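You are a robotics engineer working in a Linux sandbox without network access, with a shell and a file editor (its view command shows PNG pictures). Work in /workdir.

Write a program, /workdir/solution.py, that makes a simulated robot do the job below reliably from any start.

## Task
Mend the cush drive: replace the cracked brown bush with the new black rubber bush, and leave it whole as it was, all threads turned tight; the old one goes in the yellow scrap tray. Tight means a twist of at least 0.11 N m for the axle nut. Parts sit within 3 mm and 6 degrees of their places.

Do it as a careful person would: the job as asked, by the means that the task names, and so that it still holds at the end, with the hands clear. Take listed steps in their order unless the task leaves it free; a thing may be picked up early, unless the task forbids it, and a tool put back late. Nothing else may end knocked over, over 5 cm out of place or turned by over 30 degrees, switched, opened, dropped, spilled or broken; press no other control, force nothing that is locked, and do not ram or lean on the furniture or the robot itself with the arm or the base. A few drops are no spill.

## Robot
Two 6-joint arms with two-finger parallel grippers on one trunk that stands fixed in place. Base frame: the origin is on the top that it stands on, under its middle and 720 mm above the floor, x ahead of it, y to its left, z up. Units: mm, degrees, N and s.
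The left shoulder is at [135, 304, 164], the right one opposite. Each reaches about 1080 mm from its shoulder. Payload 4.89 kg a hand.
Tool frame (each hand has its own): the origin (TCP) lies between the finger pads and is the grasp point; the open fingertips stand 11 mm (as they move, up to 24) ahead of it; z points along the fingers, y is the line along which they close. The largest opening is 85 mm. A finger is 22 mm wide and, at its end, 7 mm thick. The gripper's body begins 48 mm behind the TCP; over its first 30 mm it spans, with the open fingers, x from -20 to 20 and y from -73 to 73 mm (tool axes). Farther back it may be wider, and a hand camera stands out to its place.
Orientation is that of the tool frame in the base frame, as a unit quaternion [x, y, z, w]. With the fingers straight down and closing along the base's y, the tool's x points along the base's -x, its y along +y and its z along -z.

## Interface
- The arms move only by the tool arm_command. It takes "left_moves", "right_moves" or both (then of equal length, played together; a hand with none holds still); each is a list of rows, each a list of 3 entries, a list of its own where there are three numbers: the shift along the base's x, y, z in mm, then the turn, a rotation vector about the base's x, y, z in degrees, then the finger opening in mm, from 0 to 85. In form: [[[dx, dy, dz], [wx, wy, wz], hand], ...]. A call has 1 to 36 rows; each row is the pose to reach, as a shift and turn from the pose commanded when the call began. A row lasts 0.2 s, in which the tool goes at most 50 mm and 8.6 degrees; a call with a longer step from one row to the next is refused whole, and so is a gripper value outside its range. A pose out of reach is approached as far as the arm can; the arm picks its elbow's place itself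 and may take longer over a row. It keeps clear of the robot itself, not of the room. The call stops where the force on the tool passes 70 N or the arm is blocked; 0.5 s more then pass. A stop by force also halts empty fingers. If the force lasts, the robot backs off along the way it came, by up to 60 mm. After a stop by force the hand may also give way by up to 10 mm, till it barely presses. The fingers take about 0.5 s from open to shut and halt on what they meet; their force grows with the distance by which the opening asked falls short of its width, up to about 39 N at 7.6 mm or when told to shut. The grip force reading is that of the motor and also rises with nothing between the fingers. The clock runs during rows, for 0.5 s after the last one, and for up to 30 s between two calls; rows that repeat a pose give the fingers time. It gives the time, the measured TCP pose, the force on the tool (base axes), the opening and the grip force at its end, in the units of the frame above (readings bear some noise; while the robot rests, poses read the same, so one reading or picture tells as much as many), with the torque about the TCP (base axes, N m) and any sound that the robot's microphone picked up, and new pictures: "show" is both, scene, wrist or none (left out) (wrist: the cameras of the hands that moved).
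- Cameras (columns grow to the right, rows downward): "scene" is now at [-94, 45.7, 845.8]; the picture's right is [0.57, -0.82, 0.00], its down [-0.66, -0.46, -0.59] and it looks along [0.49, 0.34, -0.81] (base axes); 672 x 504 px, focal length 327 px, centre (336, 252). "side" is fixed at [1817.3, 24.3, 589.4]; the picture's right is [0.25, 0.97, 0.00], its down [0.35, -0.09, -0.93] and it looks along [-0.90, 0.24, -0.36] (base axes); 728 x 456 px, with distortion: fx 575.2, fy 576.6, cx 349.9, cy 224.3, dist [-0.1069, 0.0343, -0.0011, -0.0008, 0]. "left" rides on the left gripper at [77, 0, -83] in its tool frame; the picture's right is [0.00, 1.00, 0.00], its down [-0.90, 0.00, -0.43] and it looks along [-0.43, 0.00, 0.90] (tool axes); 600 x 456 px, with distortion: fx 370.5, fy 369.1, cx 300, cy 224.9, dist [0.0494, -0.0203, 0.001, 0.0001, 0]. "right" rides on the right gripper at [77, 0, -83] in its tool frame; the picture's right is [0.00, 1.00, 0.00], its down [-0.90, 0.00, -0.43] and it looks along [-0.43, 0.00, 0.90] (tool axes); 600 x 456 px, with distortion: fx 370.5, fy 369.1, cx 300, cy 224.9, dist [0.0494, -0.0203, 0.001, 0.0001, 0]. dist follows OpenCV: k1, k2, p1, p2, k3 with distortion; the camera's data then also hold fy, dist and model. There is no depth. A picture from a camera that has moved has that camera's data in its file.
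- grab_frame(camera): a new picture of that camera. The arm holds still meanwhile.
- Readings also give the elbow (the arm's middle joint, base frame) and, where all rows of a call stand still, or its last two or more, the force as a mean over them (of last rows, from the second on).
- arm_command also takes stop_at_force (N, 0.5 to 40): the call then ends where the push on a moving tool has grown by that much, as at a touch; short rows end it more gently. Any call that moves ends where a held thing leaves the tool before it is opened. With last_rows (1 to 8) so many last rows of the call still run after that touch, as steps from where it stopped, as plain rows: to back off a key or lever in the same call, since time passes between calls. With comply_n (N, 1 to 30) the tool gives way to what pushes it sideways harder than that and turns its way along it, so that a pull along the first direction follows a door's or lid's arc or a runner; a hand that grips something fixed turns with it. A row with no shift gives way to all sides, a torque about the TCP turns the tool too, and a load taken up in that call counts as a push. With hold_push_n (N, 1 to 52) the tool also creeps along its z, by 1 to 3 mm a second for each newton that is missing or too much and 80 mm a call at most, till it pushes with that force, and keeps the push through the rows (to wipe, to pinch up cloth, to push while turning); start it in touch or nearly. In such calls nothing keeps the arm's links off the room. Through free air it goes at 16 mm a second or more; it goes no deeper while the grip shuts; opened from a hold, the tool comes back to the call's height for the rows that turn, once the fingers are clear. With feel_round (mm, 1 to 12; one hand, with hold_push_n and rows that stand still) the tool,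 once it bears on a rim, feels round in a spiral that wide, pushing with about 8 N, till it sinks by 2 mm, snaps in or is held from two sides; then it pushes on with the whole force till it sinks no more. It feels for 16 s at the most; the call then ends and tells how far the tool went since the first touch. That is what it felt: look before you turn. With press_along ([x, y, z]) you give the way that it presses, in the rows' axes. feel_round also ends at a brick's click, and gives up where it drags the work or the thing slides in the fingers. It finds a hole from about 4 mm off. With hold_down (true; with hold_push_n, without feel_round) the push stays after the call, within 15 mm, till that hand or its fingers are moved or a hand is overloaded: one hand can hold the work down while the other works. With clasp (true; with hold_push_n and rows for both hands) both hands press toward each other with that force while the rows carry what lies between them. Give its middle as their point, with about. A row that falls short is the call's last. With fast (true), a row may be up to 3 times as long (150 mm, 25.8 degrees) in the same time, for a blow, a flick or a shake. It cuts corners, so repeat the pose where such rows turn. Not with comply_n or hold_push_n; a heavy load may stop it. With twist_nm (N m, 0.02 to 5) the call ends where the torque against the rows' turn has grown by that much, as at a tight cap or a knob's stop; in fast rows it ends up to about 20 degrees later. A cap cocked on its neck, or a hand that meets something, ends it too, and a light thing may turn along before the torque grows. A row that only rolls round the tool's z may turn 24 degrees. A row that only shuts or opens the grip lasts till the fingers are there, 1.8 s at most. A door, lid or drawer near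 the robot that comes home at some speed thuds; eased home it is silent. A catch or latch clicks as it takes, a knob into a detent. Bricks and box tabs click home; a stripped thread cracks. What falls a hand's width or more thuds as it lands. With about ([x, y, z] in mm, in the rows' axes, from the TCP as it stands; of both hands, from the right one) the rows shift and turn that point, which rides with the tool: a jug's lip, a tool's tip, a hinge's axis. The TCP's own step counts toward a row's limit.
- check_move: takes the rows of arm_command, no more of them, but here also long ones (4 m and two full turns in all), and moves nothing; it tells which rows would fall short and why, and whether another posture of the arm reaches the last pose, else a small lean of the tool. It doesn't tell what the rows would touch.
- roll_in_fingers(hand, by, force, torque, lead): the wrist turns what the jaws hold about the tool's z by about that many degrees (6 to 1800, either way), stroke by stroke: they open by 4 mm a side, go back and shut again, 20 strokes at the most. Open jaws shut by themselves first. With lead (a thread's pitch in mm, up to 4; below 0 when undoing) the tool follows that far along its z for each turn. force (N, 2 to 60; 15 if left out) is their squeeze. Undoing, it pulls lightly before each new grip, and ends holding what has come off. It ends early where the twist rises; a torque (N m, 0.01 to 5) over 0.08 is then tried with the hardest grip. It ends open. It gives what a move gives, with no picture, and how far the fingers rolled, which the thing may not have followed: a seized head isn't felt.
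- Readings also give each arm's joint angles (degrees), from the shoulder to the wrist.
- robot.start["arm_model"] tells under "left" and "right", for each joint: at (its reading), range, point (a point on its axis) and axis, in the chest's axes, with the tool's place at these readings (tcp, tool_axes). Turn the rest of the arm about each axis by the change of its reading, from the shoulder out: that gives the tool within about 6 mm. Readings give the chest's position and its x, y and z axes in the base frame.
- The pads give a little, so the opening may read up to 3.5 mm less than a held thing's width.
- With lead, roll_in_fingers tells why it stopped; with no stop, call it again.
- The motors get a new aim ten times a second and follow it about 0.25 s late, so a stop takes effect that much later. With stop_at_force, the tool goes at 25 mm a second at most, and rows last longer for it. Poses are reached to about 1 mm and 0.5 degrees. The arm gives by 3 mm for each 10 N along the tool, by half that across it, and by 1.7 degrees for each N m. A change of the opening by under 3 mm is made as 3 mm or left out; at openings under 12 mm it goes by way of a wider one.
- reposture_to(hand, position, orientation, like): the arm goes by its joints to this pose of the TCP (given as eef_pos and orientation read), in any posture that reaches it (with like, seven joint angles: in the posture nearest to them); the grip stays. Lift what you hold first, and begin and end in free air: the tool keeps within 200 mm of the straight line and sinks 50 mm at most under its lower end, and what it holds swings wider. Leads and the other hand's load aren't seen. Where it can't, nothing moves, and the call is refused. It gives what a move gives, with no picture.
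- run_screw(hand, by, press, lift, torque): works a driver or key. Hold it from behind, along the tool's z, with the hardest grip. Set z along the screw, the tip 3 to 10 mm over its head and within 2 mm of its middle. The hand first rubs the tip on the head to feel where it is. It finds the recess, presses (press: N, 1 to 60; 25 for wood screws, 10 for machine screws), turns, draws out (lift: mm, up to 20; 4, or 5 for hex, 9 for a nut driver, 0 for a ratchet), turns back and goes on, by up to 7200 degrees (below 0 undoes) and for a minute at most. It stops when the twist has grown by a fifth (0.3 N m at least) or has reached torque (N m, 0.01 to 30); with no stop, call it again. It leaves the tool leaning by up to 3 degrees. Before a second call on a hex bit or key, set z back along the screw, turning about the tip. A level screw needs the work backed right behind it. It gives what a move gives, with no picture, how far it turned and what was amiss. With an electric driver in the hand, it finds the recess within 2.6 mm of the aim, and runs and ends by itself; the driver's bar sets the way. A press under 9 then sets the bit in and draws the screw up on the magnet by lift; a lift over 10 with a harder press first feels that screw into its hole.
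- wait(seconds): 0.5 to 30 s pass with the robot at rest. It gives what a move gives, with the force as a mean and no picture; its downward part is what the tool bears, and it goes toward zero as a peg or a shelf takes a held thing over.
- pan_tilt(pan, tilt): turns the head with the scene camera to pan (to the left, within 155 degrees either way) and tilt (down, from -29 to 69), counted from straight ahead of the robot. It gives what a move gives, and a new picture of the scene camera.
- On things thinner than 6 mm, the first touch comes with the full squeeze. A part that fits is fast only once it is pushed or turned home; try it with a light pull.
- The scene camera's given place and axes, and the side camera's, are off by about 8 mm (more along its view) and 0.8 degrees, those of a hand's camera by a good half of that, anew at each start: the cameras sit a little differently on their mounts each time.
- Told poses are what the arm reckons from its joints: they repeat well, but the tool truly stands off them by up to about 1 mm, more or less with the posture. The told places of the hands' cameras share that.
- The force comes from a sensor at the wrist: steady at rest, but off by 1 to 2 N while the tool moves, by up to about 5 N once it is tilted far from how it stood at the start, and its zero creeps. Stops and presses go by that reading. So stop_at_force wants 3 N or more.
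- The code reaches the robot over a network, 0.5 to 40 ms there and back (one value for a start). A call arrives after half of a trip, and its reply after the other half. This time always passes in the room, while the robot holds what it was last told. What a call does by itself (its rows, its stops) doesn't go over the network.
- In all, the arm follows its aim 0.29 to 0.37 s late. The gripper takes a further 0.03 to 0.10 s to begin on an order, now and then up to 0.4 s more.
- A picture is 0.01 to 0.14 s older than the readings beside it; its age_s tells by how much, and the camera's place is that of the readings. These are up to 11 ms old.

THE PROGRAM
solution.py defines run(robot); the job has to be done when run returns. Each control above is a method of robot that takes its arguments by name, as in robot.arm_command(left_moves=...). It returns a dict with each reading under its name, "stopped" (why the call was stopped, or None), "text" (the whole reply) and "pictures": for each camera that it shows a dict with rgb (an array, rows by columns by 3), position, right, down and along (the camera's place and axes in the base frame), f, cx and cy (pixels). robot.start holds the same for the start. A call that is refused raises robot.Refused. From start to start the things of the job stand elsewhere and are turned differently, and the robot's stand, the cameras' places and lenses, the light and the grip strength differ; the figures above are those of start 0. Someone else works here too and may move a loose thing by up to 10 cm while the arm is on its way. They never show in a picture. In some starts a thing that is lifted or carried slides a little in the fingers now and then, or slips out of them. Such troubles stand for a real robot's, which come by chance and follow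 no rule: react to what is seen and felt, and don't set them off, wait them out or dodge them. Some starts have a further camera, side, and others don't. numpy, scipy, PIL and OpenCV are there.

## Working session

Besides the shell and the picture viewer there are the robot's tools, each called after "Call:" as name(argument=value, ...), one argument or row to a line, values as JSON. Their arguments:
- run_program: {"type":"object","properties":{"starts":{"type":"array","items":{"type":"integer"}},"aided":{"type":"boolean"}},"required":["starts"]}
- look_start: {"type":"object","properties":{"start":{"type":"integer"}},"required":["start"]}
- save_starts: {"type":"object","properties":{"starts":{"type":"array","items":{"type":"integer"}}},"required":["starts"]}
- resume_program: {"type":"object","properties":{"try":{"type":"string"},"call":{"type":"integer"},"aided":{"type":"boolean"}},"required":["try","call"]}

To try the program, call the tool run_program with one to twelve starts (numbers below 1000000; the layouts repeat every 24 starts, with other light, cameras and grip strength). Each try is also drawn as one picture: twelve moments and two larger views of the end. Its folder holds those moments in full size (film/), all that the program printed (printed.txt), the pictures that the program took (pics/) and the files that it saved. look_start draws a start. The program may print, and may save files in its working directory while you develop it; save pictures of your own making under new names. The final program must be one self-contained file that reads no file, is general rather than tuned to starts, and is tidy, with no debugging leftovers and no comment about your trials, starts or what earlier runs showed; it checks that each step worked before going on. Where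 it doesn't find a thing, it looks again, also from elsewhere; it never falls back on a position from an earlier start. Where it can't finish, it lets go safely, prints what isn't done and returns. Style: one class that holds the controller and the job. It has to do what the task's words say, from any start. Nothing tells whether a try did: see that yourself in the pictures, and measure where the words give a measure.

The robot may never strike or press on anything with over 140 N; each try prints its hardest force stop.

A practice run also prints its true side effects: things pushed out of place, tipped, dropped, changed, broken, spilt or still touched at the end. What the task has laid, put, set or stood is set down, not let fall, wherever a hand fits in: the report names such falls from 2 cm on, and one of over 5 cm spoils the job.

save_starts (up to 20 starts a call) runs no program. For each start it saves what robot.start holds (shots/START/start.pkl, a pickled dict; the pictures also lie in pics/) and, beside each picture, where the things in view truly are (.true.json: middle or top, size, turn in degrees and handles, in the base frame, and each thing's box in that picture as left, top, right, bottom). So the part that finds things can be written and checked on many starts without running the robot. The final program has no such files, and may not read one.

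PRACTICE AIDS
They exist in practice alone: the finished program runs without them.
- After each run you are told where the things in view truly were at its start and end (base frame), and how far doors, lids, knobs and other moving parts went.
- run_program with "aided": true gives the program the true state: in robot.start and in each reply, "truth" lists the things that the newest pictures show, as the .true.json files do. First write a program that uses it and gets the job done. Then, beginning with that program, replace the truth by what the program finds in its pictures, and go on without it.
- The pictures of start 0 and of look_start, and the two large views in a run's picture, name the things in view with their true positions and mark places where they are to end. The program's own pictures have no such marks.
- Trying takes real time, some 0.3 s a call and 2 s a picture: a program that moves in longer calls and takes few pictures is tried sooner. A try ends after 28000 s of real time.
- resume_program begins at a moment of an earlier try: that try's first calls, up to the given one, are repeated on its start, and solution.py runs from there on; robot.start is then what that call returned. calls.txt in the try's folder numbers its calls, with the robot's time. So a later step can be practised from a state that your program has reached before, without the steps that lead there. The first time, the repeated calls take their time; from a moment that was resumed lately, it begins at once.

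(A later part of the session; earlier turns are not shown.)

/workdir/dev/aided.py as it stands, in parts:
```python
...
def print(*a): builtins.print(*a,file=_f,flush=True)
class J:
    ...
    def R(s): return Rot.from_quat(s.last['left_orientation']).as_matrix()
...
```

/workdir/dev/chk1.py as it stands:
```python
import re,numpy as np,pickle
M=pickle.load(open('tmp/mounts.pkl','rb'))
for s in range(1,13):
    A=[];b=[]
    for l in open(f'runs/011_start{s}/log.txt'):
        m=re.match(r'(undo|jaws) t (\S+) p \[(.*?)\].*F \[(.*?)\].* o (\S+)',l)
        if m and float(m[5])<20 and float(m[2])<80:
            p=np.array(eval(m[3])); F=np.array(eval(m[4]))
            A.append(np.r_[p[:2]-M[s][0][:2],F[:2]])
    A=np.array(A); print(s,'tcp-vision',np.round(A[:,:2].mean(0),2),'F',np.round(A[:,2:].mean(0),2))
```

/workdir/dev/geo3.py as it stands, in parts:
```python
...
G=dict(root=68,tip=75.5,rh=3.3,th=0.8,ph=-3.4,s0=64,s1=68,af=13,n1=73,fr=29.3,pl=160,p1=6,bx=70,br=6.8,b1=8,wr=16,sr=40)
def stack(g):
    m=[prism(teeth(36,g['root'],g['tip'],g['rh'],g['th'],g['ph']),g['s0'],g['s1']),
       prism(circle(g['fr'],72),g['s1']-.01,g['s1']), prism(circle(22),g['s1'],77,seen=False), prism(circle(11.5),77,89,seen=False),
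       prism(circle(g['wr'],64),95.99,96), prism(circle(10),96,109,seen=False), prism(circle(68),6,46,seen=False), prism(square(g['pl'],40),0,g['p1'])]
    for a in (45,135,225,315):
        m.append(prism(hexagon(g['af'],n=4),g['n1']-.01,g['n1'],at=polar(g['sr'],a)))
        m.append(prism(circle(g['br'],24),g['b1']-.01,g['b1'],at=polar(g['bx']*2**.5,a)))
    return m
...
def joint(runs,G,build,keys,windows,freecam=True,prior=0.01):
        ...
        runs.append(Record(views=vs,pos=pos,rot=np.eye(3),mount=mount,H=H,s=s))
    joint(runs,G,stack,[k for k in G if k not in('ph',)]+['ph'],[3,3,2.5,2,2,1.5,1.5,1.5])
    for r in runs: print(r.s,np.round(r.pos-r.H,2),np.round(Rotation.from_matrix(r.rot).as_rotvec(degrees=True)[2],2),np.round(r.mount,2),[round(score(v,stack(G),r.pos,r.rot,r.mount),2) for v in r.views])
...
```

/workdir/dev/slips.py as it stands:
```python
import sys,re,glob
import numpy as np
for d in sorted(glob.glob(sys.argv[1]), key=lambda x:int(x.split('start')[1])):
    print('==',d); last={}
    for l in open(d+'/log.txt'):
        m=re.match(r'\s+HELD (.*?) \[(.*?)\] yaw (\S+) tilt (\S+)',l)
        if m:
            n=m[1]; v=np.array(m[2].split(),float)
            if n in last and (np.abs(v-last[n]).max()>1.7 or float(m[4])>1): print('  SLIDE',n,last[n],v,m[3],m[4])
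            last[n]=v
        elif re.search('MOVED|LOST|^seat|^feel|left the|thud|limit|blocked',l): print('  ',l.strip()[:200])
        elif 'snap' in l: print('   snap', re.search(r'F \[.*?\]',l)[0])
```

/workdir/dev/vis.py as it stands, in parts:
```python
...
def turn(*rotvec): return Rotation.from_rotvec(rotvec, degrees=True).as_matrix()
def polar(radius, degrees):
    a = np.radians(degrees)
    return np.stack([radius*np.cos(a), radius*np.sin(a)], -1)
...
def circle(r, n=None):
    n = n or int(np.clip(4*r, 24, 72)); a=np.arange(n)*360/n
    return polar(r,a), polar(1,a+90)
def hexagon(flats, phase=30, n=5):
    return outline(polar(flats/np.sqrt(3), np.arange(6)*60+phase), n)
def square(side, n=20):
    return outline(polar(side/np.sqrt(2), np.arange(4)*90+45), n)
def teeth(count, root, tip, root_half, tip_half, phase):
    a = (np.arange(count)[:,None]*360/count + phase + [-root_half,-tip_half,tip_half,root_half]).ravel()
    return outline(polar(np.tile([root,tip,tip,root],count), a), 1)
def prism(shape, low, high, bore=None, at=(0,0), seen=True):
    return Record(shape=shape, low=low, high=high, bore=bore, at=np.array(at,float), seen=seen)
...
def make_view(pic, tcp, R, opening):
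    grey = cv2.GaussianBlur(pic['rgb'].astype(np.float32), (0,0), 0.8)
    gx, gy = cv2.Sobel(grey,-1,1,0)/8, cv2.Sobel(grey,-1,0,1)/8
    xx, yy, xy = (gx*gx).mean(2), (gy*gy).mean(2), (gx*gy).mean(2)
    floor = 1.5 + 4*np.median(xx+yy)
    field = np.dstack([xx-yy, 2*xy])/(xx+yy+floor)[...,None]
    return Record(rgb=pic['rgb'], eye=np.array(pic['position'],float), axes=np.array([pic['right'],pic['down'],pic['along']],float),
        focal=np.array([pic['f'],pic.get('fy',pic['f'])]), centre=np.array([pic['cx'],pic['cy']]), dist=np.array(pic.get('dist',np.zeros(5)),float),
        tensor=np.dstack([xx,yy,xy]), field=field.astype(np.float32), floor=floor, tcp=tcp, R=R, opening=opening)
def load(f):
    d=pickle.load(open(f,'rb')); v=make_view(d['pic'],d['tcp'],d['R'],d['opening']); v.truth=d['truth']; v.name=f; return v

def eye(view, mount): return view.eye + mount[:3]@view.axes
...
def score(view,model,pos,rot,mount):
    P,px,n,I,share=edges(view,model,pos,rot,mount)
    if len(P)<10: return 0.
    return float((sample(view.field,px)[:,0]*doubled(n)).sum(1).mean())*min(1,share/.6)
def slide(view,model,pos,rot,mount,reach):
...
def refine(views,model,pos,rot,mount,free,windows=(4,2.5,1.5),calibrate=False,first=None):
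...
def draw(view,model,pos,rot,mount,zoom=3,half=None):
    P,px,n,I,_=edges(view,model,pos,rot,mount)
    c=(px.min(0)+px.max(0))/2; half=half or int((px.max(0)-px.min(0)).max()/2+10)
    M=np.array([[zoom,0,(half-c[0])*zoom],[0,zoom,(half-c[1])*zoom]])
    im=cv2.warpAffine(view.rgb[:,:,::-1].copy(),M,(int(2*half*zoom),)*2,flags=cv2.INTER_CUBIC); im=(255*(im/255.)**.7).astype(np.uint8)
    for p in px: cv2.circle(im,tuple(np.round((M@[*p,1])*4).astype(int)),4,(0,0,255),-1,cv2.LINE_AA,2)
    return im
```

```bash
cd /workdir; cat > dev/geo4.py <<'EOF'
import sys; sys.path.insert(0,'dev')
from geo3 import *
G.update({'root': 69.58, 'tip': 76.97, 'rh': 3.35, 'th': 0.58, 's0': 64.9, 's1': 65.66, 'af': 12.66, 'n1': 70.97, 'fr': 29.83, 'pl': 160.07, 'p1': 6.37, 'bx': 69.0, 'br': 6.34, 'b1': 8.37, 'wr': 15.8, 'sr': 39.95, 'ph': -3.21})
M=pickle.load(open('tmp/mounts.pkl','rb')); m=stack(G); m2=[q for i,q in enumerate(m) if i!=4]
for s in range(1,13):
    pos,mount=M[s]; H=np.round((pos-[0,25,0])/50)*50+[0,25,0]
    vs=[load(f) for f in sorted(glob.glob(f'runs/011_start{s}/0[1-5]*.pkl'))]
    low=[load(f) for p in ('06*','09*','12*','14*','15*') for f in glob.glob(f'runs/011_start{s}/'+p)] if s!=4 else []
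    p,r,mo=refine(vs[2:],m,pos,np.eye(3),mount,[0,1,3,4,5],(3,2,1.5),True)
    print(s,'3 views tilt',np.round(p+r@[0,0,100]-H,2)[:2],np.round(Rotation.from_matrix(r).as_rotvec(degrees=True),2),np.round(mo,2))
    p,r,mo=refine(vs+low,m2,pos,np.eye(3),mount,[0,1,3,4,5],(5,3,2,1.5),True)
    print(s,'all    tilt',np.round(p+r@[0,0,100]-H,2)[:2],np.round(Rotation.from_matrix(r).as_rotvec(degrees=True),2),np.round(mo,2))
    out=[]
    for v in vs+low:
        q,rr,_=refine([v],m2,p,r,mo,[0,1,2,5],(3,1.5)); out.append(np.round(q-p,1))
    print('    ',*out)
EOF
time python3 dev/geo4.py
```

```text
1 3 views tilt [-0.39 -1.18] [ 0.   -0.04 -0.23] [ 0.24 -0.05  7.07  0.14  0.5   0.18]
1 all    tilt [-0.46 -1.2 ] [-0.01 -0.07  0.05] [-0.18  0.05  7.13  0.13  0.34  0.43]
     [ 1.  -0.  -1.3] [-0.1 -0.1 -0.3] [ 0.   0.1 -0.1] [0.  0.2 0.1] [ 0.  -0.2 -0. ] [ 0.1  0.  -0. ] [ 0.2 -0.1  0. ] [-0.  -0.1  0.3] [-0.  -0.  -0.1] [-0.2  0.1 -0. ]
2 3 views tilt [1.36 0.39] [ 0.08 -0.1   0.24] [ 3.95 -1.81  6.65  0.18  0.19  0.16]
2 all    tilt [1.35 0.45] [ 0.03 -0.13  0.15] [ 4.28 -1.84  6.75  0.17  0.27  0.09]
     [ 0.8 -0.  -1. ] [ 0.1  0.  -0.4] [-0.1 -0.2 -0.3] [0.  0.1 0.3] [-0.1  0.1 -0.1] [-0.   0.  -0.1] [0.  0.1 0.2] [-0.  0.  0.] [-0.  -0.1 -0.1] [ 0.1 -0.1  0.2]
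3 3 views tilt [ 1.63 -1.01] [ 0.17 -0.06 -0.33] [ 1.96 -1.14 10.18 -0.15  0.04 -0.09]
3 all    tilt [ 1.47 -0.91] [ 0.1  -0.14  0.25] [ 1.66 -1.16 10.16 -0.15 -0.09  0.44]
     [ 1.5 -0.  -1.8] [ 0.   0.2 -0.2] [ 0.2 -0.2 -0.1] [0.1 0.1 0.6] [-0.1  0.  -0.2] [-0.1  0.   0. ] [-0.1 -0.2 -0.1] [ 0.1  0.1 -0.1] [-0.2 -0.1  0.4] [ 0.1  0.3 -0.1]
4 3 views tilt [-1.18  0.65] [-0.03 -0.14  0.04] [-3.61  1.03 -6.56 -0.21  0.31  0.08]
4 all    tilt [-1.18  0.62] [-0.02 -0.18  0.24] [-4.42  1.63 -6.61 -0.35  0.09  0.22]
     [ 1.4  0.4 -3.1] [ 0.5 -0.2  0.6] [ 0.  -0.   0.2] [-0.2  0.   0.2] [0.  0.  0.2]
5 3 views tilt [-0.4   1.01] [ 0.02 -0.08 -0.19] [-2.19 -4.8   3.95  0.03  0.2   0.01]
5 all    tilt [-0.43  0.97] [ 0.04 -0.11  0.06] [-2.83 -4.9   4.    0.05  0.05  0.23]
     [ 1.5 -0.  -1.8] [ 0.   0.1 -0.7] [ 0.2 -0.   0.1] [-0.  -0.  -0.1] [-0.1  0.1 -0.1] [-0.3 -0.3 -0.3] [ 0.1 -0.1  0.2] [ 0.   0.  -0.1] [-0.   0.1  0.3] [-0.1  0.1  0.1]
6 3 views tilt [ 1.   -0.07] [ 0.03 -0.01  0.23] [-6.   -2.39 -4.26  0.07  0.57  0.11]
6 all    tilt [ 0.98 -0.12] [ 0.07 -0.1   0.16] [-5.9  -2.7  -4.34  0.14  0.59  0.03]
     [ 0.8 -0.  -1.7] [ 0.1 -0.1 -0.5] [-0.2 -0.1  0.1] [ 0.1 -0.1  0. ] [-0.   0.1 -0. ] [0.1 0.  0. ] [-0.  -0.  -0.1] [0.  0.1 0. ] [ 0.3  0.1 -0.1] [-0.  -0.   0.1]
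7 3 views tilt [ 0.69 -0.65] [-0.04  0.07  0.02] [ 2.22 -0.06  5.3   0.3  -0.24 -0.06]
7 all    tilt [ 0.72 -0.68] [-0.01 -0.02 -0.  ] [ 2.07 -0.63  5.12  0.43 -0.28 -0.1 ]
     [ 1.5 -0.1 -2. ] [-0.  -0.  -0.2] [-0.1  0.   0. ] [-0.2 -0.1 -0.1] [0.1 0.1 0.3] [ 0.1 -0.  -0.1] [-0.   0.1 -0. ] [ 0.2  0.  -0. ] [ 0.2 -0.   0.1] [-0. -0. -0.]
8 3 views tilt [-1.02 -0.62] [ 0.   -0.   -0.52] [-0.69 -1.4  -1.93  0.26 -0.05  0.03]
8 all    tilt [-1.04 -0.7 ] [ 0.   -0.06  0.09] [-1.63 -1.83 -2.05  0.35 -0.35  0.57]
     [ 1.5 -0.1 -2.2] [-0.  -0.   0.8] [-0.  -0.1 -0.1] [ 0.   0.2 -0.2] [-0.1  0.2  0.2] [-0.1 -0.  -0.2] [ 0.   0.  -0.1] [ 0.1 -0.1  0.3] [ 0.  -0.1  0. ] [0.  0.  0.1]
9 3 views tilt [-0.76 -0.68] [-0.14  0.02 -0.04] [-1.84  1.87 -5.96 -0.19  0.13  0.07]
9 all    tilt [-0.73 -0.66] [-0.09 -0.04  0.2 ] [-2.78  1.2  -6.07 -0.05 -0.11  0.23]
     [ 0.8 -0.  -1.1] [-0.1 -0.1  0.4] [-0.1 -0.1 -0.1] [-0.2 -0.1 -0.1] [-0.  -0.1 -0. ] [ 0.1  0.1 -0.2] [-0.1  0.1  0.2] [0.1 0.3 0.2] [-0.   0.1  0.1] [ 0.1 -0.3  0.3]
10 3 views tilt [-0.68 -0.23] [-0.1  -0.1  -0.68] [-3.12  3.66  0.48 -0.23  0.28  0.09]
10 all    tilt [-0.63 -0.17] [-0.13 -0.04  0.34] [-4.83  3.88  0.59 -0.28 -0.27  0.92]
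     [ 0.7 -0.1 -1.2] [ 0.2 -0.2 -0.3] [-0.2 -0.  -0.4] [-0.   0.1 -0.2] [0.2 0.1 0.8] [ 0.   0.4 -0.2] [-0.2 -0.2 -0. ] [-0.   0.1  0. ] [0.1 0.3 0.4] [ 0.2 -0.1  0.1]
11 3 views tilt [-0.48 -0.04] [-0.04 -0.05  0.43] [-0.75 -0.2  -0.84  0.17  0.3   0.13]
11 all    tilt [-0.53 -0.09] [-0.04 -0.09  0.13] [-0.63 -0.21 -0.98  0.18  0.34 -0.17]
     [ 1.  -0.  -1.4] [-0.1 -0.2 -0.1] [ 0.1 -0.   0.2] [-0.1  0.2 -0. ] [ 0.  -0.1  0.2] [ 0.   0.  -0.1] [ 0.2 -0.1  0. ] [-0.   0.1  0. ] [-0.1 -0.1  0.1] [-0.   0.1 -0.3]
12 3 views tilt [0.56 0.54] [-0.01  0.11 -0.24] [ 5.28  3.42 -0.56 -0.46 -0.12  0.05]
12 all    tilt [0.63 0.53] [-0.08  0.1   0.11] [ 4.33  3.34 -0.57 -0.46 -0.4   0.3 ]
     [ 1.2 -0.1 -1.8] [ 0.2 -0.1 -0.3] [-0.  -0.1 -0. ] [-0.1  0.3 -0.1] [-0.1  0.1  0.1] [ 0.1 -0.  -0. ] [ 0.1 -0.1  0.2] [0.1 0.1 0.1] [-0.1 -0.  -0.2] [ 0.1 -0.1  0.2]
real	0m12.987s
user	0m12.637s
sys	0m0.211s
```

```bash
cd /workdir; cat > dev/chk2.py <<'EOF'
import pickle,glob,numpy as np
M=pickle.load(open('tmp/mounts.pkl','rb'))
nm=dict(nut='axle nut',washer='thick axle washer',spacer='wheel spacer',carrier='sprocket carrier')
for s in range(1,13):
    pos=M[s][0]; H=np.round((pos-[0,25,0])/50)*50+[0,25,0]; out=[]
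    for f in sorted(glob.glob(f'runs/011_start{s}/*_above_*.pkl')+glob.glob(f'runs/011_start{s}/*_carried_*.pkl')):
        k=f.split('_')[-1][:-4]
        if k not in nm or k=='nut': continue
        d=pickle.load(open(f,'rb'))
        for t in d['truth']:
            if t['name']==nm[k]: out.append(f.split('_')[-2][0]+k[0]+str(np.round(t['centre'][1]-d['tcp'][1],1)))
    print(s,'vision says e=',np.round(H-pos,1)[:2],*out)
EOF
python3 dev/chk2.py; grep -h -A1 -E "^(feel|fit)" runs/011_start*/log.txt | grep -c feel; python3 dev/slips.py 'runs/011_*' | head -80
```

```text
1 vision says e= [0.4 1.2] cw0.0 cs0.0 cc0.5 ac-0.1 as-0.1 aw0.7
2 vision says e= [-1.5 -0.5] cw-0.4 cs0.5 cc0.3 ac0.3
3 vision says e= [-1.7  0.8] cw0.4 cs0.3 cc1.1 ac0.9 as0.8
4 vision says e= [ 1.1 -0.6]
5 vision says e= [ 0.3 -1. ] cw0.1 cs0.1 cc-0.1 ac-0.3 as-0.2 aw0.1
6 vision says e= [-1.  0.] cw-0.2 cs-0.3 cc0.6 ac-0.1 as-0.7 aw-0.1
7 vision says e= [-0.6  0.7] cw0.3 cs0.2
8 vision says e= [1.  0.6] cw-0.2 cs-0.5 cc-0.7 ac-0.9 as-0.9 aw-0.8
9 vision says e= [0.8 0.8] cw-1.1 cs-0.7 cc-0.7 ac-0.7 as-1.1 aw-1.3
10 vision says e= [0.6 0.3] cw-0.8 cs-0.1 cc-0.1 ac-0.7 as-1.4 aw-1.1
11 vision says e= [0.4 0.1] cw0.4 cs0.5 cc0.7 ac0.1 as-0.3 aw-0.2
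12 vision says e= [-0.5 -0.5] cw-0.3 cs-0.2 cc-0.5
15
== runs/011_start1
   seat [ 28.28427125 -28.28427125]
   feel t 170.6 p [728.6, 346.1, 72.8] e [0. 0. 0.] [-0.2 -0.5 -0. ] F [0.5, 0.1, 1.4] T [-0.04, 0.11, -0.02] o 26.1 g 33.2 stopped in row 2 (left hand): it sank and bears again, or is held from two side
   snap F [-7.0, -0.4, 21.5]
  SLIDE sprocket carrier [-0.8  0.4 30.5] [ 1.3  0.7 28.8] 0.0 0
   feel t 202.8 p [701.0, 375.0, 88.3] e [0. 0. 0.] [-0.1  0.1 -0. ] F [0.3, 0.6, -5.9] T [-0.09, 0.05, -0.01] o 44.1 g 38.5 stopped in row 2 (left hand): it sank and bears again, or is held from two sid
== runs/011_start2
   seat [ 28.28427125 -28.28427125]
   snap F [-5.5, -0.2, 18.9]
  SLIDE sprocket carrier [-0.3 -0.4 29. ] [-0.6  0.3 33. ] 0.0 0
   feel t 208.2 p [699.2, 375.3, 92.4] e [0. 0. 0.] [-0.1 -0.5  0. ] F [1.6, -0.7, -3.6] T [0.09, 0.0, 0.01] o 44.0 g 45.8 stopped in row 2 (left hand): it sank and bears again, or is held from two sides
   LOST stuck sprocket carrier
== runs/011_start3
  SLIDE axle nut [-0.6 -0.9 23.1] [-0.7  1.1 23.4] 120.0 0
   seat [ 28.28427125 -28.28427125]
  SLIDE cracked brown bush [ 0.4  1.  27.3] [-1.3  2.3 26.9] 45.0 0
   feel t 178.5 p [727.9, 346.0, 72.9] e [0. 0. 0.] [ 0.  -0.3 -0. ] F [0.4, -0.3, 0.7] T [0.03, 0.1, 0.01] o 25.9 g 38.6 stopped in row 2 (left hand): it sank and bears again, or is held from two sides;
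   feel t 224.8 p [699.9, 374.0, 103.5] e [0. 0. 0.] [-0.3 -0.1  0. ] F [0.7, -0.2, 0.3] T [0.03, 0.09, 0.02] o 22.7 g 39.3 stopped in row 2 (left hand): it sank and bears again, or is held from two side
  SLIDE thick axle washer [ 0.   0.4 20.6] [57.4 29.2 20.9] 0.0 0
  SLIDE thick axle washer [57.4 29.2 20.9] [57.6 29.3 41.1] 0.0 0
   LOST thick axle washer
== runs/011_start4
   over t 99.6 p [560.3, 437.9, 165.9] e [0. 0. 0.] [ 0.1 -0.2  0. ] F [0.1, -0.1, -0.1] T [0.02, 0.02, 0.01] o 8.5 g 0.0 stopped in row 16 (left hand): the held thing left the tool; the commanded pose i
  SLIDE axle nut [ 0.  -0.2 23.8] [-13.3 -15.2 160. ] 149.0 0
   LOST axle nut
== runs/011_start5
   seat [ 28.28427125 -28.28427125]
   snap F [-8.1, -1.2, 26.8]
== runs/011_start6
   seat [ 28.28427125 -28.28427125]
   snap F [-5.2, 0.0, 18.2]
   feel t 219.0 p [699.3, 374.7, 103.0] e [0. 0. 0.] [-0.  -0.3 -0. ] F [0.0, 0.3, 0.4] T [-0.02, 0.02, 0.0] o 22.9 g 34.2 stopped in row 2 (left hand): it sank and bears again, or is held from two sides
== runs/011_start7
   lift t 140.4 p [700.1, 374.9, 163.5] e [ 0.3 -0.   0. ] [ 0.1 -0.   0. ] F [-0.1, 0.1, 0.8] T [0.01, -0.03, 0.0] o 34.1 g 0.1 stopped in row 10 (left hand): the held thing left the tool; the commanded
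  SLIDE sprocket carrier [-0.6  0.1 30.5] [ 1.000e-01 -1.000e-01  1.045e+02] 0.0 0
   LOST sprocket carrier
== runs/011_start8
   seat [ 28.28427125 -28.28427125]
   snap F [-8.4, -0.9, 25.2]
  SLIDE sprocket carrier [-0.5 -0.7 30.6] [-0.2 -0.  28.8] 0.0 0
   feel t 203.0 p [699.7, 375.7, 88.2] e [0. 0. 0.] [ 0.  -0.3  0. ] F [1.5, -0.2, -4.5] T [-0.01, -0.08, -0.03] o 44.0 g 36.3 stopped in row 2 (left hand): it sank and bears again, or is held from two s
   feel t 253.7 p [699.4, 375.6, 131.8] e [0. 0. 0.] [-0.3 -0.6 -0. ] F [-0.7, 0.6, 0.9] T [-0.01, -0.11, -0.01] o 16.7 g 34.8 stopped in row 2 (left hand): it sank and bears again, or is held from two s
== runs/011_start9
  SLIDE axle nut [ 1.2  1.4 24.2] [ 1.  -0.5 23.6] 120.0 1
   seat [ 28.28427125 -28.28427125]
  SLIDE black rubber bush [-0.5 -0.7 27. ] [-1.2 -0.9 27.3] -166.0 2
   feel t 176.8 p [727.6, 347.6, 73.2] e [0. 0. 0.] [-0.1 -0.2 -0. ] F [-0.3, 1.0, 2.1] T [-0.05, -0.03, 0.01] o 25.6 g 32.6 stopped in row 2 (left hand): it sank and bears again, or is held from two sid
   snap F [-3.6, 1.3, 14.2]
   feel t 235.4 p [699.4, 375.5, 114.1] e [0. 0. 0.] [ 0.3 -0.5 -0. ] F [0.5, 0.5, 1.4] T [-0.02, -0.02, 0.02] o 31.9 g 33.0 stopped in row 2 (left hand): it sank and bears again, or is held from two sid
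   feel t 270.2 p [700.1, 376.1, 131.8] e [0. 0. 0.] [-0.9 -0.2  0. ] F [-1.5, 1.6, 9.8] T [-0.04, 0.07, 0.01] o 16.8 g 32.2  ['the left tool went since the first touch: [-0.1, 0.5, -0.2]']
== runs/011_start10
   seat [ 28.28427125 -28.28427125]
   feel t 192.3 p [727.8, 347.1, 72.4] e [0. 0. 0.] [ 0.5 -0.8 -0. ] F [0.0, 1.0, 0.9] T [0.09, 0.01, 0.02] o 25.8 g 43.3 stopped in row 2 (left hand): it sank and bears again, or is held from two sides;
   snap F [-3.2, 0.4, 11.8]
  SLIDE sprocket carrier [-0.2 -0.1 30.9] [ 0.6 -0.3 28.6] -1.0 0
   feel t 226.3 p [700.6, 376.2, 87.8] e [0. 0. 0.] [-0.1  0.1 -0. ] F [-0.1, -0.5, -5.0] T [0.03, -0.08, 0.02] o 44.1 g 47.3 stopped in row 2 (left hand): it sank and bears again, or is held from two si
   feel t 249.3 p [699.6, 376.0, 103.0] e [0. 0. 0.] [-0.2 -0.8  0. ] F [0.7, -1.1, 0.6] T [0.1, -0.04, 0.04] o 22.8 g 43.5 stopped in row 2 (left hand): it sank and bears again, or is held from two side
== runs/011_start11
   seat [ 28.28427125 -28.28427125]
   snap F [-8.1, -0.1, 25.1]
  SLIDE sprocket carrier [ 0.6  0.5 30.9] [ 0.7  0.6 29. ] 0.0 0
== runs/011_start12
   seat [ 28.28427125 -28.28427125]
   feel t 183.6 p [729.0, 345.6, 76.2] e [0. 0. 0.] [ 0.2 -0.1  0. ] F [0.4, -0.1, 0.1] T [-0.07, -0.06, 0.0] o 26.0 g 35.3 stopped in row 2 (left hand): it sank and bears again, or is held from two side
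  SLIDE black rubber bush [ 0.   0.1 27. ] [ 0.2  0.2 27.1] 73.0 4
   LOST stuck black rubber bush
```

```bash
cd /workdir; cat > dev/chk3.py <<'EOF'
import pickle,glob,numpy as np
from scipy.spatial.transform import Rotation
M=pickle.load(open('tmp/mounts.pkl','rb'))
for s in (1,2,3,8,9):
    print(s, np.round(M[s][0],1))
    for f in sorted(glob.glob(f'runs/011_start{s}/0[1-6]*.pkl')):
        d=pickle.load(open(f,'rb')); p=d['pic']; A=np.array([p['right'],p['down'],p['along']])@d['R']
        print('  ',f[-14:],np.round(d['R'].T@(p['position']-d['tcp']),2),np.round(A[2],4),np.round(A[0],4),p['age_s'])
EOF
python3 dev/chk3.py
```

```text
1 [699.6 373.8   0. ]
   01_survey0.pkl [ 77.8   -0.67 -82.7 ] [-0.4317 -0.0017  0.9021] [-0.0021  1.      0.001 ] 0.08
   02_survey1.pkl [ 77.76  -0.96 -83.04] [-0.4313 -0.      0.9021] [-5.e-04  1.e+00 -3.e-04] 0.073
   /03_cal120.pkl [ 77.13   0.96 -82.89] [-0.4314 -0.0023  0.9023] [-0.0015  1.      0.0018] 0.065
   t1/04_cal0.pkl [ 77.37  -0.49 -83.41] [-4.297e-01 -2.000e-04  9.029e-01] [-8.e-04  1.e+00 -1.e-04] 0.091
   05_cal-120.pkl [ 75.8   -0.11 -83.1 ] [-4.303e-01 -5.000e-04  9.027e-01] [-1.8000e-03  1.0001e+00 -3.0000e-04] 0.083
   6_grip_nut.pkl [ 76.44   0.91 -83.16] [-4.279e-01 -8.000e-04  9.039e-01] [-3.e-04  1.e+00  7.e-04] 0.081
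2 [701.5 375.5   0. ]
   01_survey0.pkl [ 75.83   0.33 -82.85] [-4.320e-01  4.000e-04  9.019e-01] [ 2.e-04  1.e+00 -3.e-04] 0.081
   02_survey1.pkl [ 75.97   0.2  -83.15] [-0.4325  0.0015  0.9016] [ 3.0e-04  1.0e+00 -1.6e-03] 0.09
   /03_cal120.pkl [ 77.2   -0.88 -82.93] [-0.4297 -0.0016  0.9029] [7.0e-04 1.0e+00 2.1e-03] 0.085
   t2/04_cal0.pkl [ 75.83   0.18 -83.15] [-0.4313  0.0018  0.9023] [-0.     1.    -0.002] 0.09
   05_cal-120.pkl [ 77.63   0.76 -82.94] [-4.290e-01 -4.000e-04  9.033e-01] [2.e-04 1.e+00 5.e-04] 0.095
   6_grip_nut.pkl [ 77.52  -0.74 -83.16] [-0.4292 -0.0018  0.9032] [-1.e-04  1.e+00  2.e-03] 0.079
3 [701.7 374.2   0. ]
   01_survey0.pkl [ 75.67   0.4  -82.85] [-0.4315  0.0014  0.9022] [ 0.      1.     -0.0016] 0.125
   02_survey1.pkl [ 75.9    0.36 -82.8 ] [-0.432   0.0013  0.9019] [ 4.0e-04  1.0e+00 -1.3e-03] 0.107
   /03_cal120.pkl [ 77.53  -0.79 -82.63] [-0.4313 -0.0023  0.9022] [-0.0022  1.      0.0015] 0.112
   t3/04_cal0.pkl [ 75.93   0.3  -82.85] [-0.4317  0.0017  0.9021] [-8.0e-04  1.0e+00 -2.3e-03] 0.101
   05_cal-120.pkl [ 77.28   0.69 -83.03] [-0.4286 -0.001   0.9035] [-1.e-04  1.e+00  1.e-03] 0.099
   6_grip_nut.pkl [ 77.82  -0.94 -83.04] [-0.4311 -0.0024  0.9024] [4.0e-04 1.0e+00 2.9e-03] 0.113
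8 [699.  374.4   0. ]
   01_survey0.pkl [ 77.7   -1.27 -82.91] [-4.300e-01 -6.000e-04  9.029e-01] [2.e-04 1.e+00 7.e-04] 0.03
   02_survey1.pkl [ 77.8  -1.1 -83.1] [-4.298e-01 -4.000e-04  9.029e-01] [3.e-04 1.e+00 6.e-04] 0.047
   /03_cal120.pkl [ 77.21   1.04 -83.17] [-0.4288  0.001   0.9033] [ 3.e-04  1.e+00 -9.e-04] 0.036
   t8/04_cal0.pkl [ 77.7   -0.81 -83.1 ] [-4.299e-01 -8.000e-04  9.028e-01] [-2.e-04  1.e+00  8.e-04] 0.034
   05_cal-120.pkl [ 75.54  -0.51 -83.29] [-4.298e-01  3.000e-04  9.029e-01] [-9.e-04  1.e+00 -9.e-04] 0.042
   6_grip_nut.pkl [ 76.6    1.33 -83.12] [-4.300e-01  4.000e-04  9.029e-01] [-2.e-04  1.e+00 -4.e-04] 0.019
9 [699.2 374.2   0. ]
   01_survey0.pkl [ 77.54  -1.24 -83.16] [-4.300e-01 -6.000e-04  9.028e-01] [-5.e-04  1.e+00  4.e-04] 0.04
   02_survey1.pkl [ 77.14  -1.51 -83.19] [-4.314e-01 -4.000e-04  9.021e-01] [-9.e-04  1.e+00  1.e-04] 0.025
   /03_cal120.pkl [ 77.37   1.42 -82.79] [-0.4294 -0.0015  0.9032] [-4.0e-04  1.0e+00  1.3e-03] 0.039
   t9/04_cal0.pkl [ 77.72  -1.31 -82.5 ] [-4.321e-01 -8.000e-04  9.018e-01] [8.0e-04 1.0e+00 1.3e-03] 0.053
   05_cal-120.pkl [ 75.44   0.09 -82.94] [-0.4303  0.001   0.9026] [-3.0e-04  1.0e+00 -1.2e-03] 0.033
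   6_grip_nut.pkl [ 76.99   1.62 -82.9 ] [-4.296e-01  1.000e-04  9.030e-01] [-1.2e-03  1.0e+00 -7.0e-04] 0.026
```

```bash
cd /workdir; python3 - <<'EOF'
s=open('dev/vis.py').read()
s=s.replace("eye=np.array(pic['position'],float), axes=np.array([pic['right'],pic['down'],pic['along']],float),","eye=tcp+R@[77,0,-83.], axes=np.array([[0,1,0],[-.9026,0,-.4305],[-.4305,0,.9026]])@R.T,")
open('dev/vis.py','w').write(s)
s=open('dev/geo3.py').read()
s=s.replace("def stack(g):","G.update({'root': 69.58, 'tip': 76.97, 'rh': 3.35, 'th': 0.58, 's0': 64.9, 's1': 65.66, 'af': 12.66, 'n1': 70.97, 'fr': 29.83, 'pl': 160.07, 'p1': 6.37, 'bx': 69.0, 'br': 6.34, 'b1': 8.37, 'wr': 15.8, 'sr': 39.95, 'ph': -3.21})\ndef stack(g):")
s=s.replace("0[2-5]*","0[1-5]*").replace("[3,3,2.5,2,2,1.5,1.5,1.5]","[2,1.5,1.5,1.5]")
open('dev/geo3.py','w').write(s)
EOF
python3 dev/geo3.py | tail -15; python3 dev/chk2.py; python3 dev/chk1.py
```

```text
1.5 0.279 {'root': 69.54, 'tip': 76.91, 'rh': 3.38, 'th': 0.57, 's0': 65.37, 's1': 65.74, 'af': 12.67, 'n1': 70.95, 'fr': 29.83, 'pl': 159.82, 'p1': 6.65, 'bx': 68.95, 'br': 6.36, 'b1': 8.41, 'wr': 15.81, 'sr': 39.94, 'ph': -3.21}
1.5 0.278 {'root': 69.54, 'tip': 76.9, 'rh': 3.38, 'th': 0.57, 's0': 65.48, 's1': 65.75, 'af': 12.67, 'n1': 70.95, 'fr': 29.83, 'pl': 159.82, 'p1': 6.66, 'bx': 68.95, 'br': 6.36, 'b1': 8.4, 'wr': 15.81, 'sr': 39.94, 'ph': -3.21}
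1 [ 0.2  -0.63  0.  ] -0.08 [0.03 0.11 7.14 0.17 0.46 0.25] [0.77, 0.87, 0.88, 0.88, 0.9]
2 [ 0.18 -0.03  0.  ] 0.04 [ 4.   -2.26  6.72  0.3   0.22 -0.01] [0.8, 0.89, 0.93, 0.91, 0.92]
3 [ 0.56 -1.3   0.  ] 0.3 [ 1.22 -1.61 10.36 -0.02 -0.2   0.46] [0.79, 0.87, 0.88, 0.89, 0.9]
4 [-0.02 -0.39  0.  ] 0.02 [-4.46  1.55 -6.51 -0.32  0.08  0.05] [0.76, 0.86, 0.89, 0.88, 0.88]
5 [ 0.33 -0.19  0.  ] 0.09 [-2.7  -5.07  4.19  0.12  0.05  0.3 ] [0.79, 0.87, 0.91, 0.9, 0.91]
6 [0.08 0.17 0.  ] 0.07 [-6.13 -2.38 -3.98  0.08  0.5   0.04] [0.78, 0.87, 0.89, 0.89, 0.88]
7 [-0.01 -0.03  0.  ] -0.13 [ 2.32 -0.3   5.56  0.33 -0.24 -0.08] [0.78, 0.88, 0.92, 0.9, 0.91]
8 [-0.14  0.42  0.  ] 0.05 [-1.58 -1.46 -2.02  0.28 -0.31  0.54] [0.77, 0.85, 0.9, 0.89, 0.91]
9 [-0.31  0.57  0.  ] 0.19 [-2.52  1.23 -5.51 -0.02 -0.05  0.26] [0.75, 0.86, 0.88, 0.86, 0.88]
10 [0.34 0.73 0.  ] 0.31 [-4.68  4.29  0.79 -0.35 -0.21  0.93] [0.77, 0.9, 0.89, 0.9, 0.87]
11 [ 0.61 -0.28  0.  ] 0.09 [-0.28 -0.01 -0.81  0.17  0.41 -0.14] [0.79, 0.89, 0.91, 0.91, 0.91]
12 [-0.34 -0.19  0.  ] 0.1 [ 4.33  3.39 -0.28 -0.44 -0.38  0.29] [0.78, 0.88, 0.92, 0.89, 0.9]
[-0.87055887 -0.20968809  1.30339862  0.02550965  0.02841974  0.24123498]
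1 vision says e= [-0.2  0.6] cw0.0 cs0.0 cc0.5 ac-0.1 as-0.1 aw0.7
2 vision says e= [-0.2  0. ] cw-0.4 cs0.5 cc0.3 ac0.3
3 vision says e= [-0.6  1.3] cw0.4 cs0.3 cc1.1 ac0.9 as0.8
4 vision says e= [0.  0.4]
5 vision says e= [-0.3  0.2] cw0.1 cs0.1 cc-0.1 ac-0.3 as-0.2 aw0.1
6 vision says e= [-0.1 -0.2] cw-0.2 cs-0.3 cc0.6 ac-0.1 as-0.7 aw-0.1
7 vision says e= [0. 0.] cw0.3 cs0.2
8 vision says e= [ 0.1 -0.4] cw-0.2 cs-0.5 cc-0.7 ac-0.9 as-0.9 aw-0.8
9 vision says e= [ 0.3 -0.6] cw-1.1 cs-0.7 cc-0.7 ac-0.7 as-1.1 aw-1.3
10 vision says e= [-0.3 -0.7] cw-0.8 cs-0.1 cc-0.1 ac-0.7 as-1.4 aw-1.1
11 vision says e= [-0.6  0.3] cw0.4 cs0.5 cc0.7 ac0.1 as-0.3 aw-0.2
12 vision says e= [0.3 0.2] cw-0.3 cs-0.2 cc-0.5
1 tcp-vision [-0.01  0.24] F [ 0.86 -1.74]
2 tcp-vision [-0.16  0.27] F [ 0.13 -0.38]
3 tcp-vision [0.07 0.05] F [ 3.52 -4.97]
4 tcp-vision [-0.09  0.29] F [-0.78 -0.39]
5 tcp-vision [-0.11 -0.01] F [ 1.43 -1.63]
6 tcp-vision [ 0.04 -0.17] F [-0.04 -0.02]
7 tcp-vision [ 0.1 -0. ] F [-0.    0.07]
8 tcp-vision [ 0.1  -0.11] F [-0.73  1.28]
9 tcp-vision [0.16 0.23] F [-1.24  2.37]
10 tcp-vision [-0.61  0.08] F [-0.77  3.09]
11 tcp-vision [-0.42  0.12] F [ 0.81 -1.4 ]
12 tcp-vision [0.33 0.09] F [-0.16 -0.45]
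```

```bash
cd /workdir; cat > dev/geo5.py <<'EOF'
import sys; sys.path.insert(0,'dev')
from geo3 import *
M=pickle.load(open('tmp/mounts.pkl','rb'))
mods=dict(nut=[prism(circle(12),0,2.5),prism(hexagon(18),2.5,12,hexagon(12.5))],
 spacer=[prism(circle(11.5),0,12,circle(6.6))],washer=[prism(circle(16),0,7,circle(6.6))],bush=[prism(circle(13),0,24,circle(5.5))])
nm=dict(nut='axle nut',washer='thick axle washer',spacer='wheel spacer',bush='black rubber bush')
rows=[]
for k,pat in (('nut','35*'),('spacer','29*'),('washer','32*'),('bush','22*')):
    ims=[]
    for s in (1,5,8,10,11,9):
        f=[f for f in sorted(glob.glob(f'runs/011_start{s}/*hover_{k}.pkl'))][-1]
        v=load(f); t=[t for t in v.truth if t['name']==nm[k] and t['centre'][2]<15][0]; mo=M[s][1]
        pos=np.array([*t['centre'][:2],0.]); rot=turn(0,0,t['yaw'])
        sc,p=slide(v,mods[k],pos,rot,mo,10); p,r,_=refine([v],mods[k],p,rot,mo,[0,1,5] if k=='nut' else [0,1],(2.5,1.5))
        print(k,s,round(sc,2),round(score(v,mods[k],p,r,mo),2),np.round(p-pos,1),np.round(Rotation.from_matrix(r@rot.T).as_rotvec(degrees=True)[2],1))
        im=draw(v,mods[k],p,r,mo,4,37)
        ims.append(im)
    rows.append(np.hstack(ims))
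cv2.imwrite('tmp/a.png',np.vstack(rows))
EOF
python3 dev/geo5.py
```

```text
nut 1 0.58 0.51 [-0.3  0.3 -0. ] 12.1
nut 5 0.62 0.59 [-0.8 -0.6  0. ] -3.3
nut 8 0.65 0.61 [ 1.   0.2 -0. ] 1.2
nut 10 0.67 0.6 [-1.  -0.1  0. ] -1.6
nut 11 0.67 0.64 [ 2.1 -0.6 -0. ] 0.5
nut 9 0.61 0.53 [-1.9  0.9 -0. ] -0.6
spacer 1 0.83 0.83 [-0.1 -0.   0. ] 0.0
spacer 5 0.8 0.8 [-0.1 -0.   0. ] 0.0
spacer 8 0.81 0.81 [-0.3 -0.2  0. ] 0.0
spacer 10 0.87 0.88 [0.  0.3 0. ] 0.0
spacer 11 0.82 0.82 [ 1.  -0.6  0. ] 0.0
spacer 9 0.81 0.82 [-0.7  0.8  0. ] 0.0
washer 1 0.95 0.95 [-0.2 -0.1  0. ] 0.0
washer 5 0.95 0.94 [ 0.  -0.5  0. ] 0.0
washer 8 0.95 0.95 [-0.3 -0.3 -0. ] 0.0
washer 10 0.94 0.94 [ 0.2 -0.1 -0. ] 0.0
washer 11 0.97 0.96 [ 0.1 -0.1 -0. ] 0.0
washer 9 0.92 0.92 [-0.2  0.1 -0. ] 0.0
bush 1 0.82 0.74 [-0.9  0.1  0. ] 0.0
bush 5 0.8 0.78 [-1.4  0.1  0. ] 0.0
bush 8 0.87 0.85 [0.5 0.1 0. ] 0.0
bush 10 0.85 0.81 [-0.9 -0.2 -0. ] 0.0
bush 11 0.87 0.85 [ 0.3  0.5 -0. ] 0.0
bush 9 0.71 0.61 [-1.4  1.4 -0. ] 0.0
```

View /workdir/tmp/a.png

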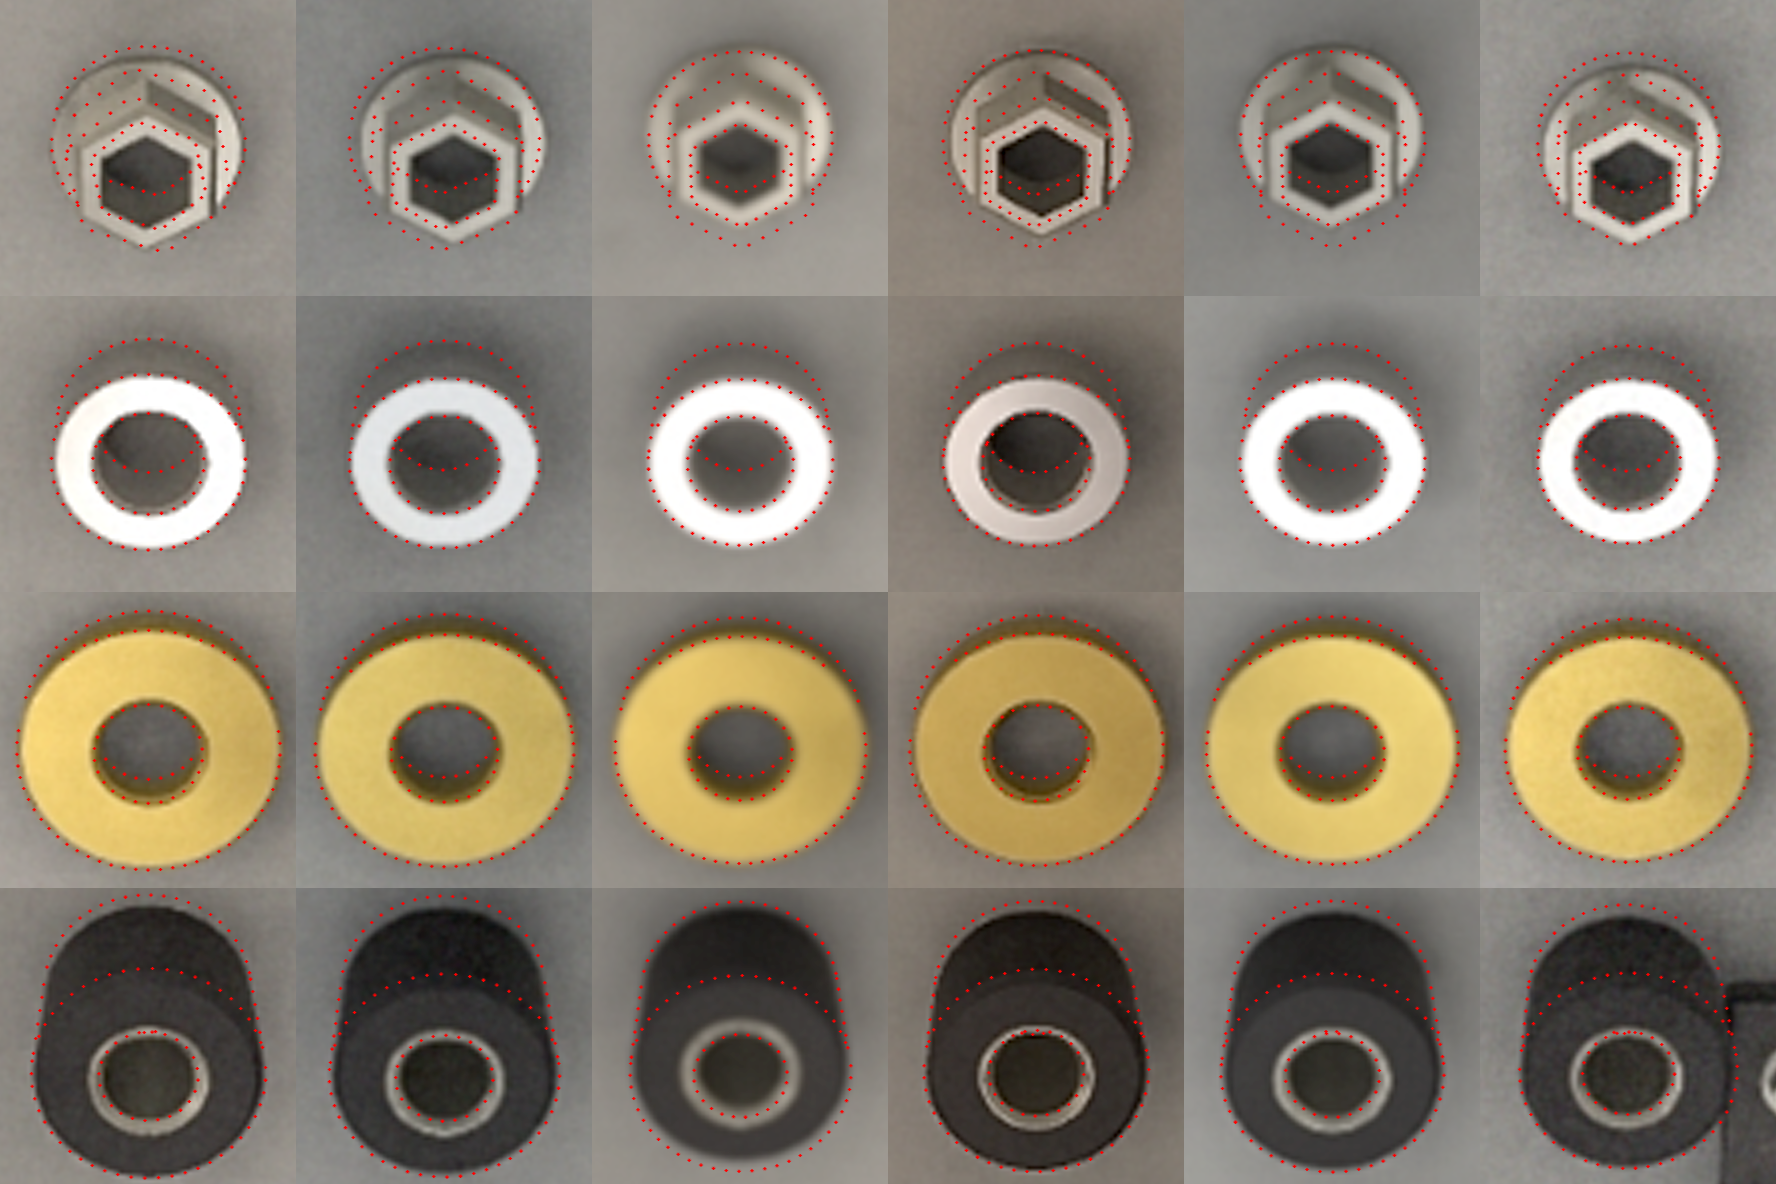

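```bash
cd /workdir; cat > dev/geo6.py <<'EOF'
import sys; sys.path.insert(0,'dev')
from geo3 import *
M=pickle.load(open('tmp/mounts.pkl','rb'))
def mark(shape,z,at=(0,0)): return prism(shape,z-.01,z,at=at)
def nut(g): return [prism(circle(g['fr'],40),0,g['fh']),prism(hexagon(g['af']),g['fh'],12),mark(hexagon(g['b'],n=4),12)]
def bush(g): return [prism(circle(g['r'],48),g['lo'],g['hi']),mark(circle(g['so'],28),24),mark(circle(g['si'],24),24)]
def spacer(g): return [prism(circle(g['r'],44),0,12),mark(circle(g['b'],28),12)]
def washer(g): return [prism(circle(g['r'],60),0,7),mark(circle(g['b'],28),7)]
def hub(g):
    m=[prism(square(159.8,40),0,6.5),mark(circle(g['fl'],72),g['fz']),mark(circle(g['ri'],72),g['rz']),prism(circle(g['br'],48),30,g['bz']),prism(circle(6),55,109,seen=False),prism(circle(66),6,g['fz']-.1,seen=False)]
    for a in (45,135,225,315):
        m.append(mark(circle(6.36,24),8.4,polar(68.95*2**.5,a)))
        m.append(prism(circle(g['r'],48),46,g['hi'],at=polar(40,a),seen=a!=315))
        if a!=315: m+=[mark(circle(g['so'],28),56,polar(40,a)),mark(circle(g['si'],24),56,polar(40,a))]
    return m
def carrier(g): 
    m=[mark(teeth(36,69.54,76.9,3.38,.57,-3.21),24.7),mark(circle(29.83,72),24.7),prism(circle(g['r'],64),22,g['top']),mark(circle(g['b'],28),36)]
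    return m+[mark(hexagon(12.67,n=4),30,polar(40,a)) for a in (45,135,225,315)]
nm=dict(nut='axle nut',washer='thick axle washer',spacer='wheel spacer',bush='black rubber bush',carrier='sprocket carrier')
rows=[]
for k,build,g in (('nut',nut,dict(fr=11.3,fh=2.5,af=16.3,b=10.8)),('bush',bush,dict(r=12.8,lo=1.5,hi=22.5,so=6.9,si=5.4)),('spacer',spacer,dict(r=11.4,b=6.8)),('washer',washer,dict(r=15.9,b=6.8)),
     ('hub',hub,dict(fl=70,fz=42,ri=55,rz=46,br=20,bz=56,r=12.8,hi=54.5,so=6.9,si=5.4)),('carrier',carrier,dict(r=22,top=36,b=6.8))):
    runs=[]
    for s in range(1,13):
        fs=sorted(glob.glob(f'runs/011_start{s}/[23]*hover_{k}.pkl')) if k!='hub' else sorted(glob.glob(f'runs/011_start{s}/1[78]*.pkl'))
        if not fs: continue
        vs=[load(f) for f in fs]; mo=M[s][1]; v=vs[0]
        if k=='hub': pos=M[s][0]; rot=np.eye(3)
        else:
            t=[t for t in v.truth if t['name']==nm[k] and t['centre'][2]<20][0]
            pos=np.array([*t['centre'][:2],0.]); rot=turn(0,0,t['yaw'])
        sc,p=slide(v,build(g),pos,rot,mo,4 if k!='hub' else 0)
        runs.append(Record(views=vs,pos=p if k!='hub' else pos,rot=rot,mount=mo,H=pos,r0=rot))
    print(k); import io,contextlib
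    with contextlib.redirect_stdout(io.StringIO()): joint(runs,g,build,list(g),[3,2.5,2,2,1.5,1.5],False,.3)
    joint(runs,g,build,list(g),[1.5],False,.3)
    print(*[f"{np.round(r.pos-r.H,1)[:2]} {score(r.views[0],build(g),r.pos,r.rot,r.mount):.2f}" for r in runs])
    if k=='nut': print([np.round(Rotation.from_matrix(r.rot@r.r0.T).as_rotvec(degrees=True)[2],1) for r in runs])
    if k in('nut','bush'): rows.append(np.hstack([draw(r.views[0],build(g),r.pos,r.rot,r.mount,4,37) for r in runs[:6]]))
    if k=='hub': r=runs[0]; hb=[draw(v,build(g),r.pos,r.rot,r.mount,2,222) for v in r.views]
rows.append(np.hstack(hb))
cv2.imwrite('tmp/a.png',np.vstack(rows))
EOF
python3 dev/geo6.py
```

```text
nut
1.5 0.298 {'fr': 11.25, 'fh': 3.15, 'af': 14.86, 'b': 10.68}
[ 0.3 -0.4] 0.78 [0.  0.1] 0.82 [-0.5  0. ] 0.79 [-0.2  0.7] 0.79 [-0.6  0.6] 0.80 [-0.9  0.6] 0.80 [ 0.9 -0.2] 0.80
[np.float64(0.1), np.float64(0.3), np.float64(0.1), np.float64(-0.3), np.float64(0.2), np.float64(0.6), np.float64(0.2)]
bush
1.5 0.169 {'r': 12.88, 'lo': 2.03, 'hi': 22.68, 'so': 6.83, 'si': 5.4}
[-0.3  0.2] 0.86 [-0.6  0.5] 0.89 [ 0.5 -1. ] 0.86 [-0.8  0.1] 0.85 [-0.8 -0.4] 0.87 [0.1 0.1] 0.87 [-0.7  1.2] 0.76 [-0.3 -0.2] 0.88 [0.9 0.5] 0.89 [-0.4  0.1] 0.87
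spacer
1.5 0.197 {'r': 11.23, 'b': 6.89}
[-0.2  0.2] 0.90 [ 0.8 -0.9] 0.84 [-0.2 -0. ] 0.86 [0.6 0. ] 0.93 [-0.3 -0.2] 0.87 [-0.8  0.7] 0.87 [0.  0.2] 0.90 [ 1.  -0.5] 0.87
washer
1.5 0.201 {'r': 15.65, 'b': 7.03}
[-0.4  0.1] 0.97 [ 0.3 -0.4] 0.97 [-0.2 -0.3] 0.97 [ 0.1 -0.3] 0.98 [-0.4 -0.2] 0.97 [-0.4  0.3] 0.96 [-0.   0.2] 0.97 [-0.  -0.3] 0.98
hub
1.5 0.364 {'fl': 69.75, 'fz': 39.25, 'ri': 54.21, 'rz': 45.72, 'br': 19.62, 'bz': 55.68, 'r': 13.9, 'hi': 50.92, 'so': 6.8, 'si': 5.4}
[-0.2  0.3] 0.91 [-0.   0.1] 0.91 [-0.6 -0. ] 0.90 [-0.  -0.3] 0.87 [-0.1 -0.2] 0.90 [-0.3  0.4] 0.36 [ 0.2 -0.1] 0.90 [-0.   0.1] 0.90 [-0.2 -0.2] 0.91 [-0.1  0.1] 0.92 [ 0. -0.] 0.86
carrier
1.5 0.294 {'r': 21.89, 'top': 34.76, 'b': 6.05}
[-0.2 -0.7] 0.92 [ 0.1 -0.3] 0.92 [-0.4 -0.8] 0.92 [-0.   0.4] 0.90 [0.1 0.6] 0.94 [ 0.5 -0.2] 0.93 [-0.3 -0.1] 0.88 [-0.   0.1] 0.89 [0.2 0.2] 0.93
```

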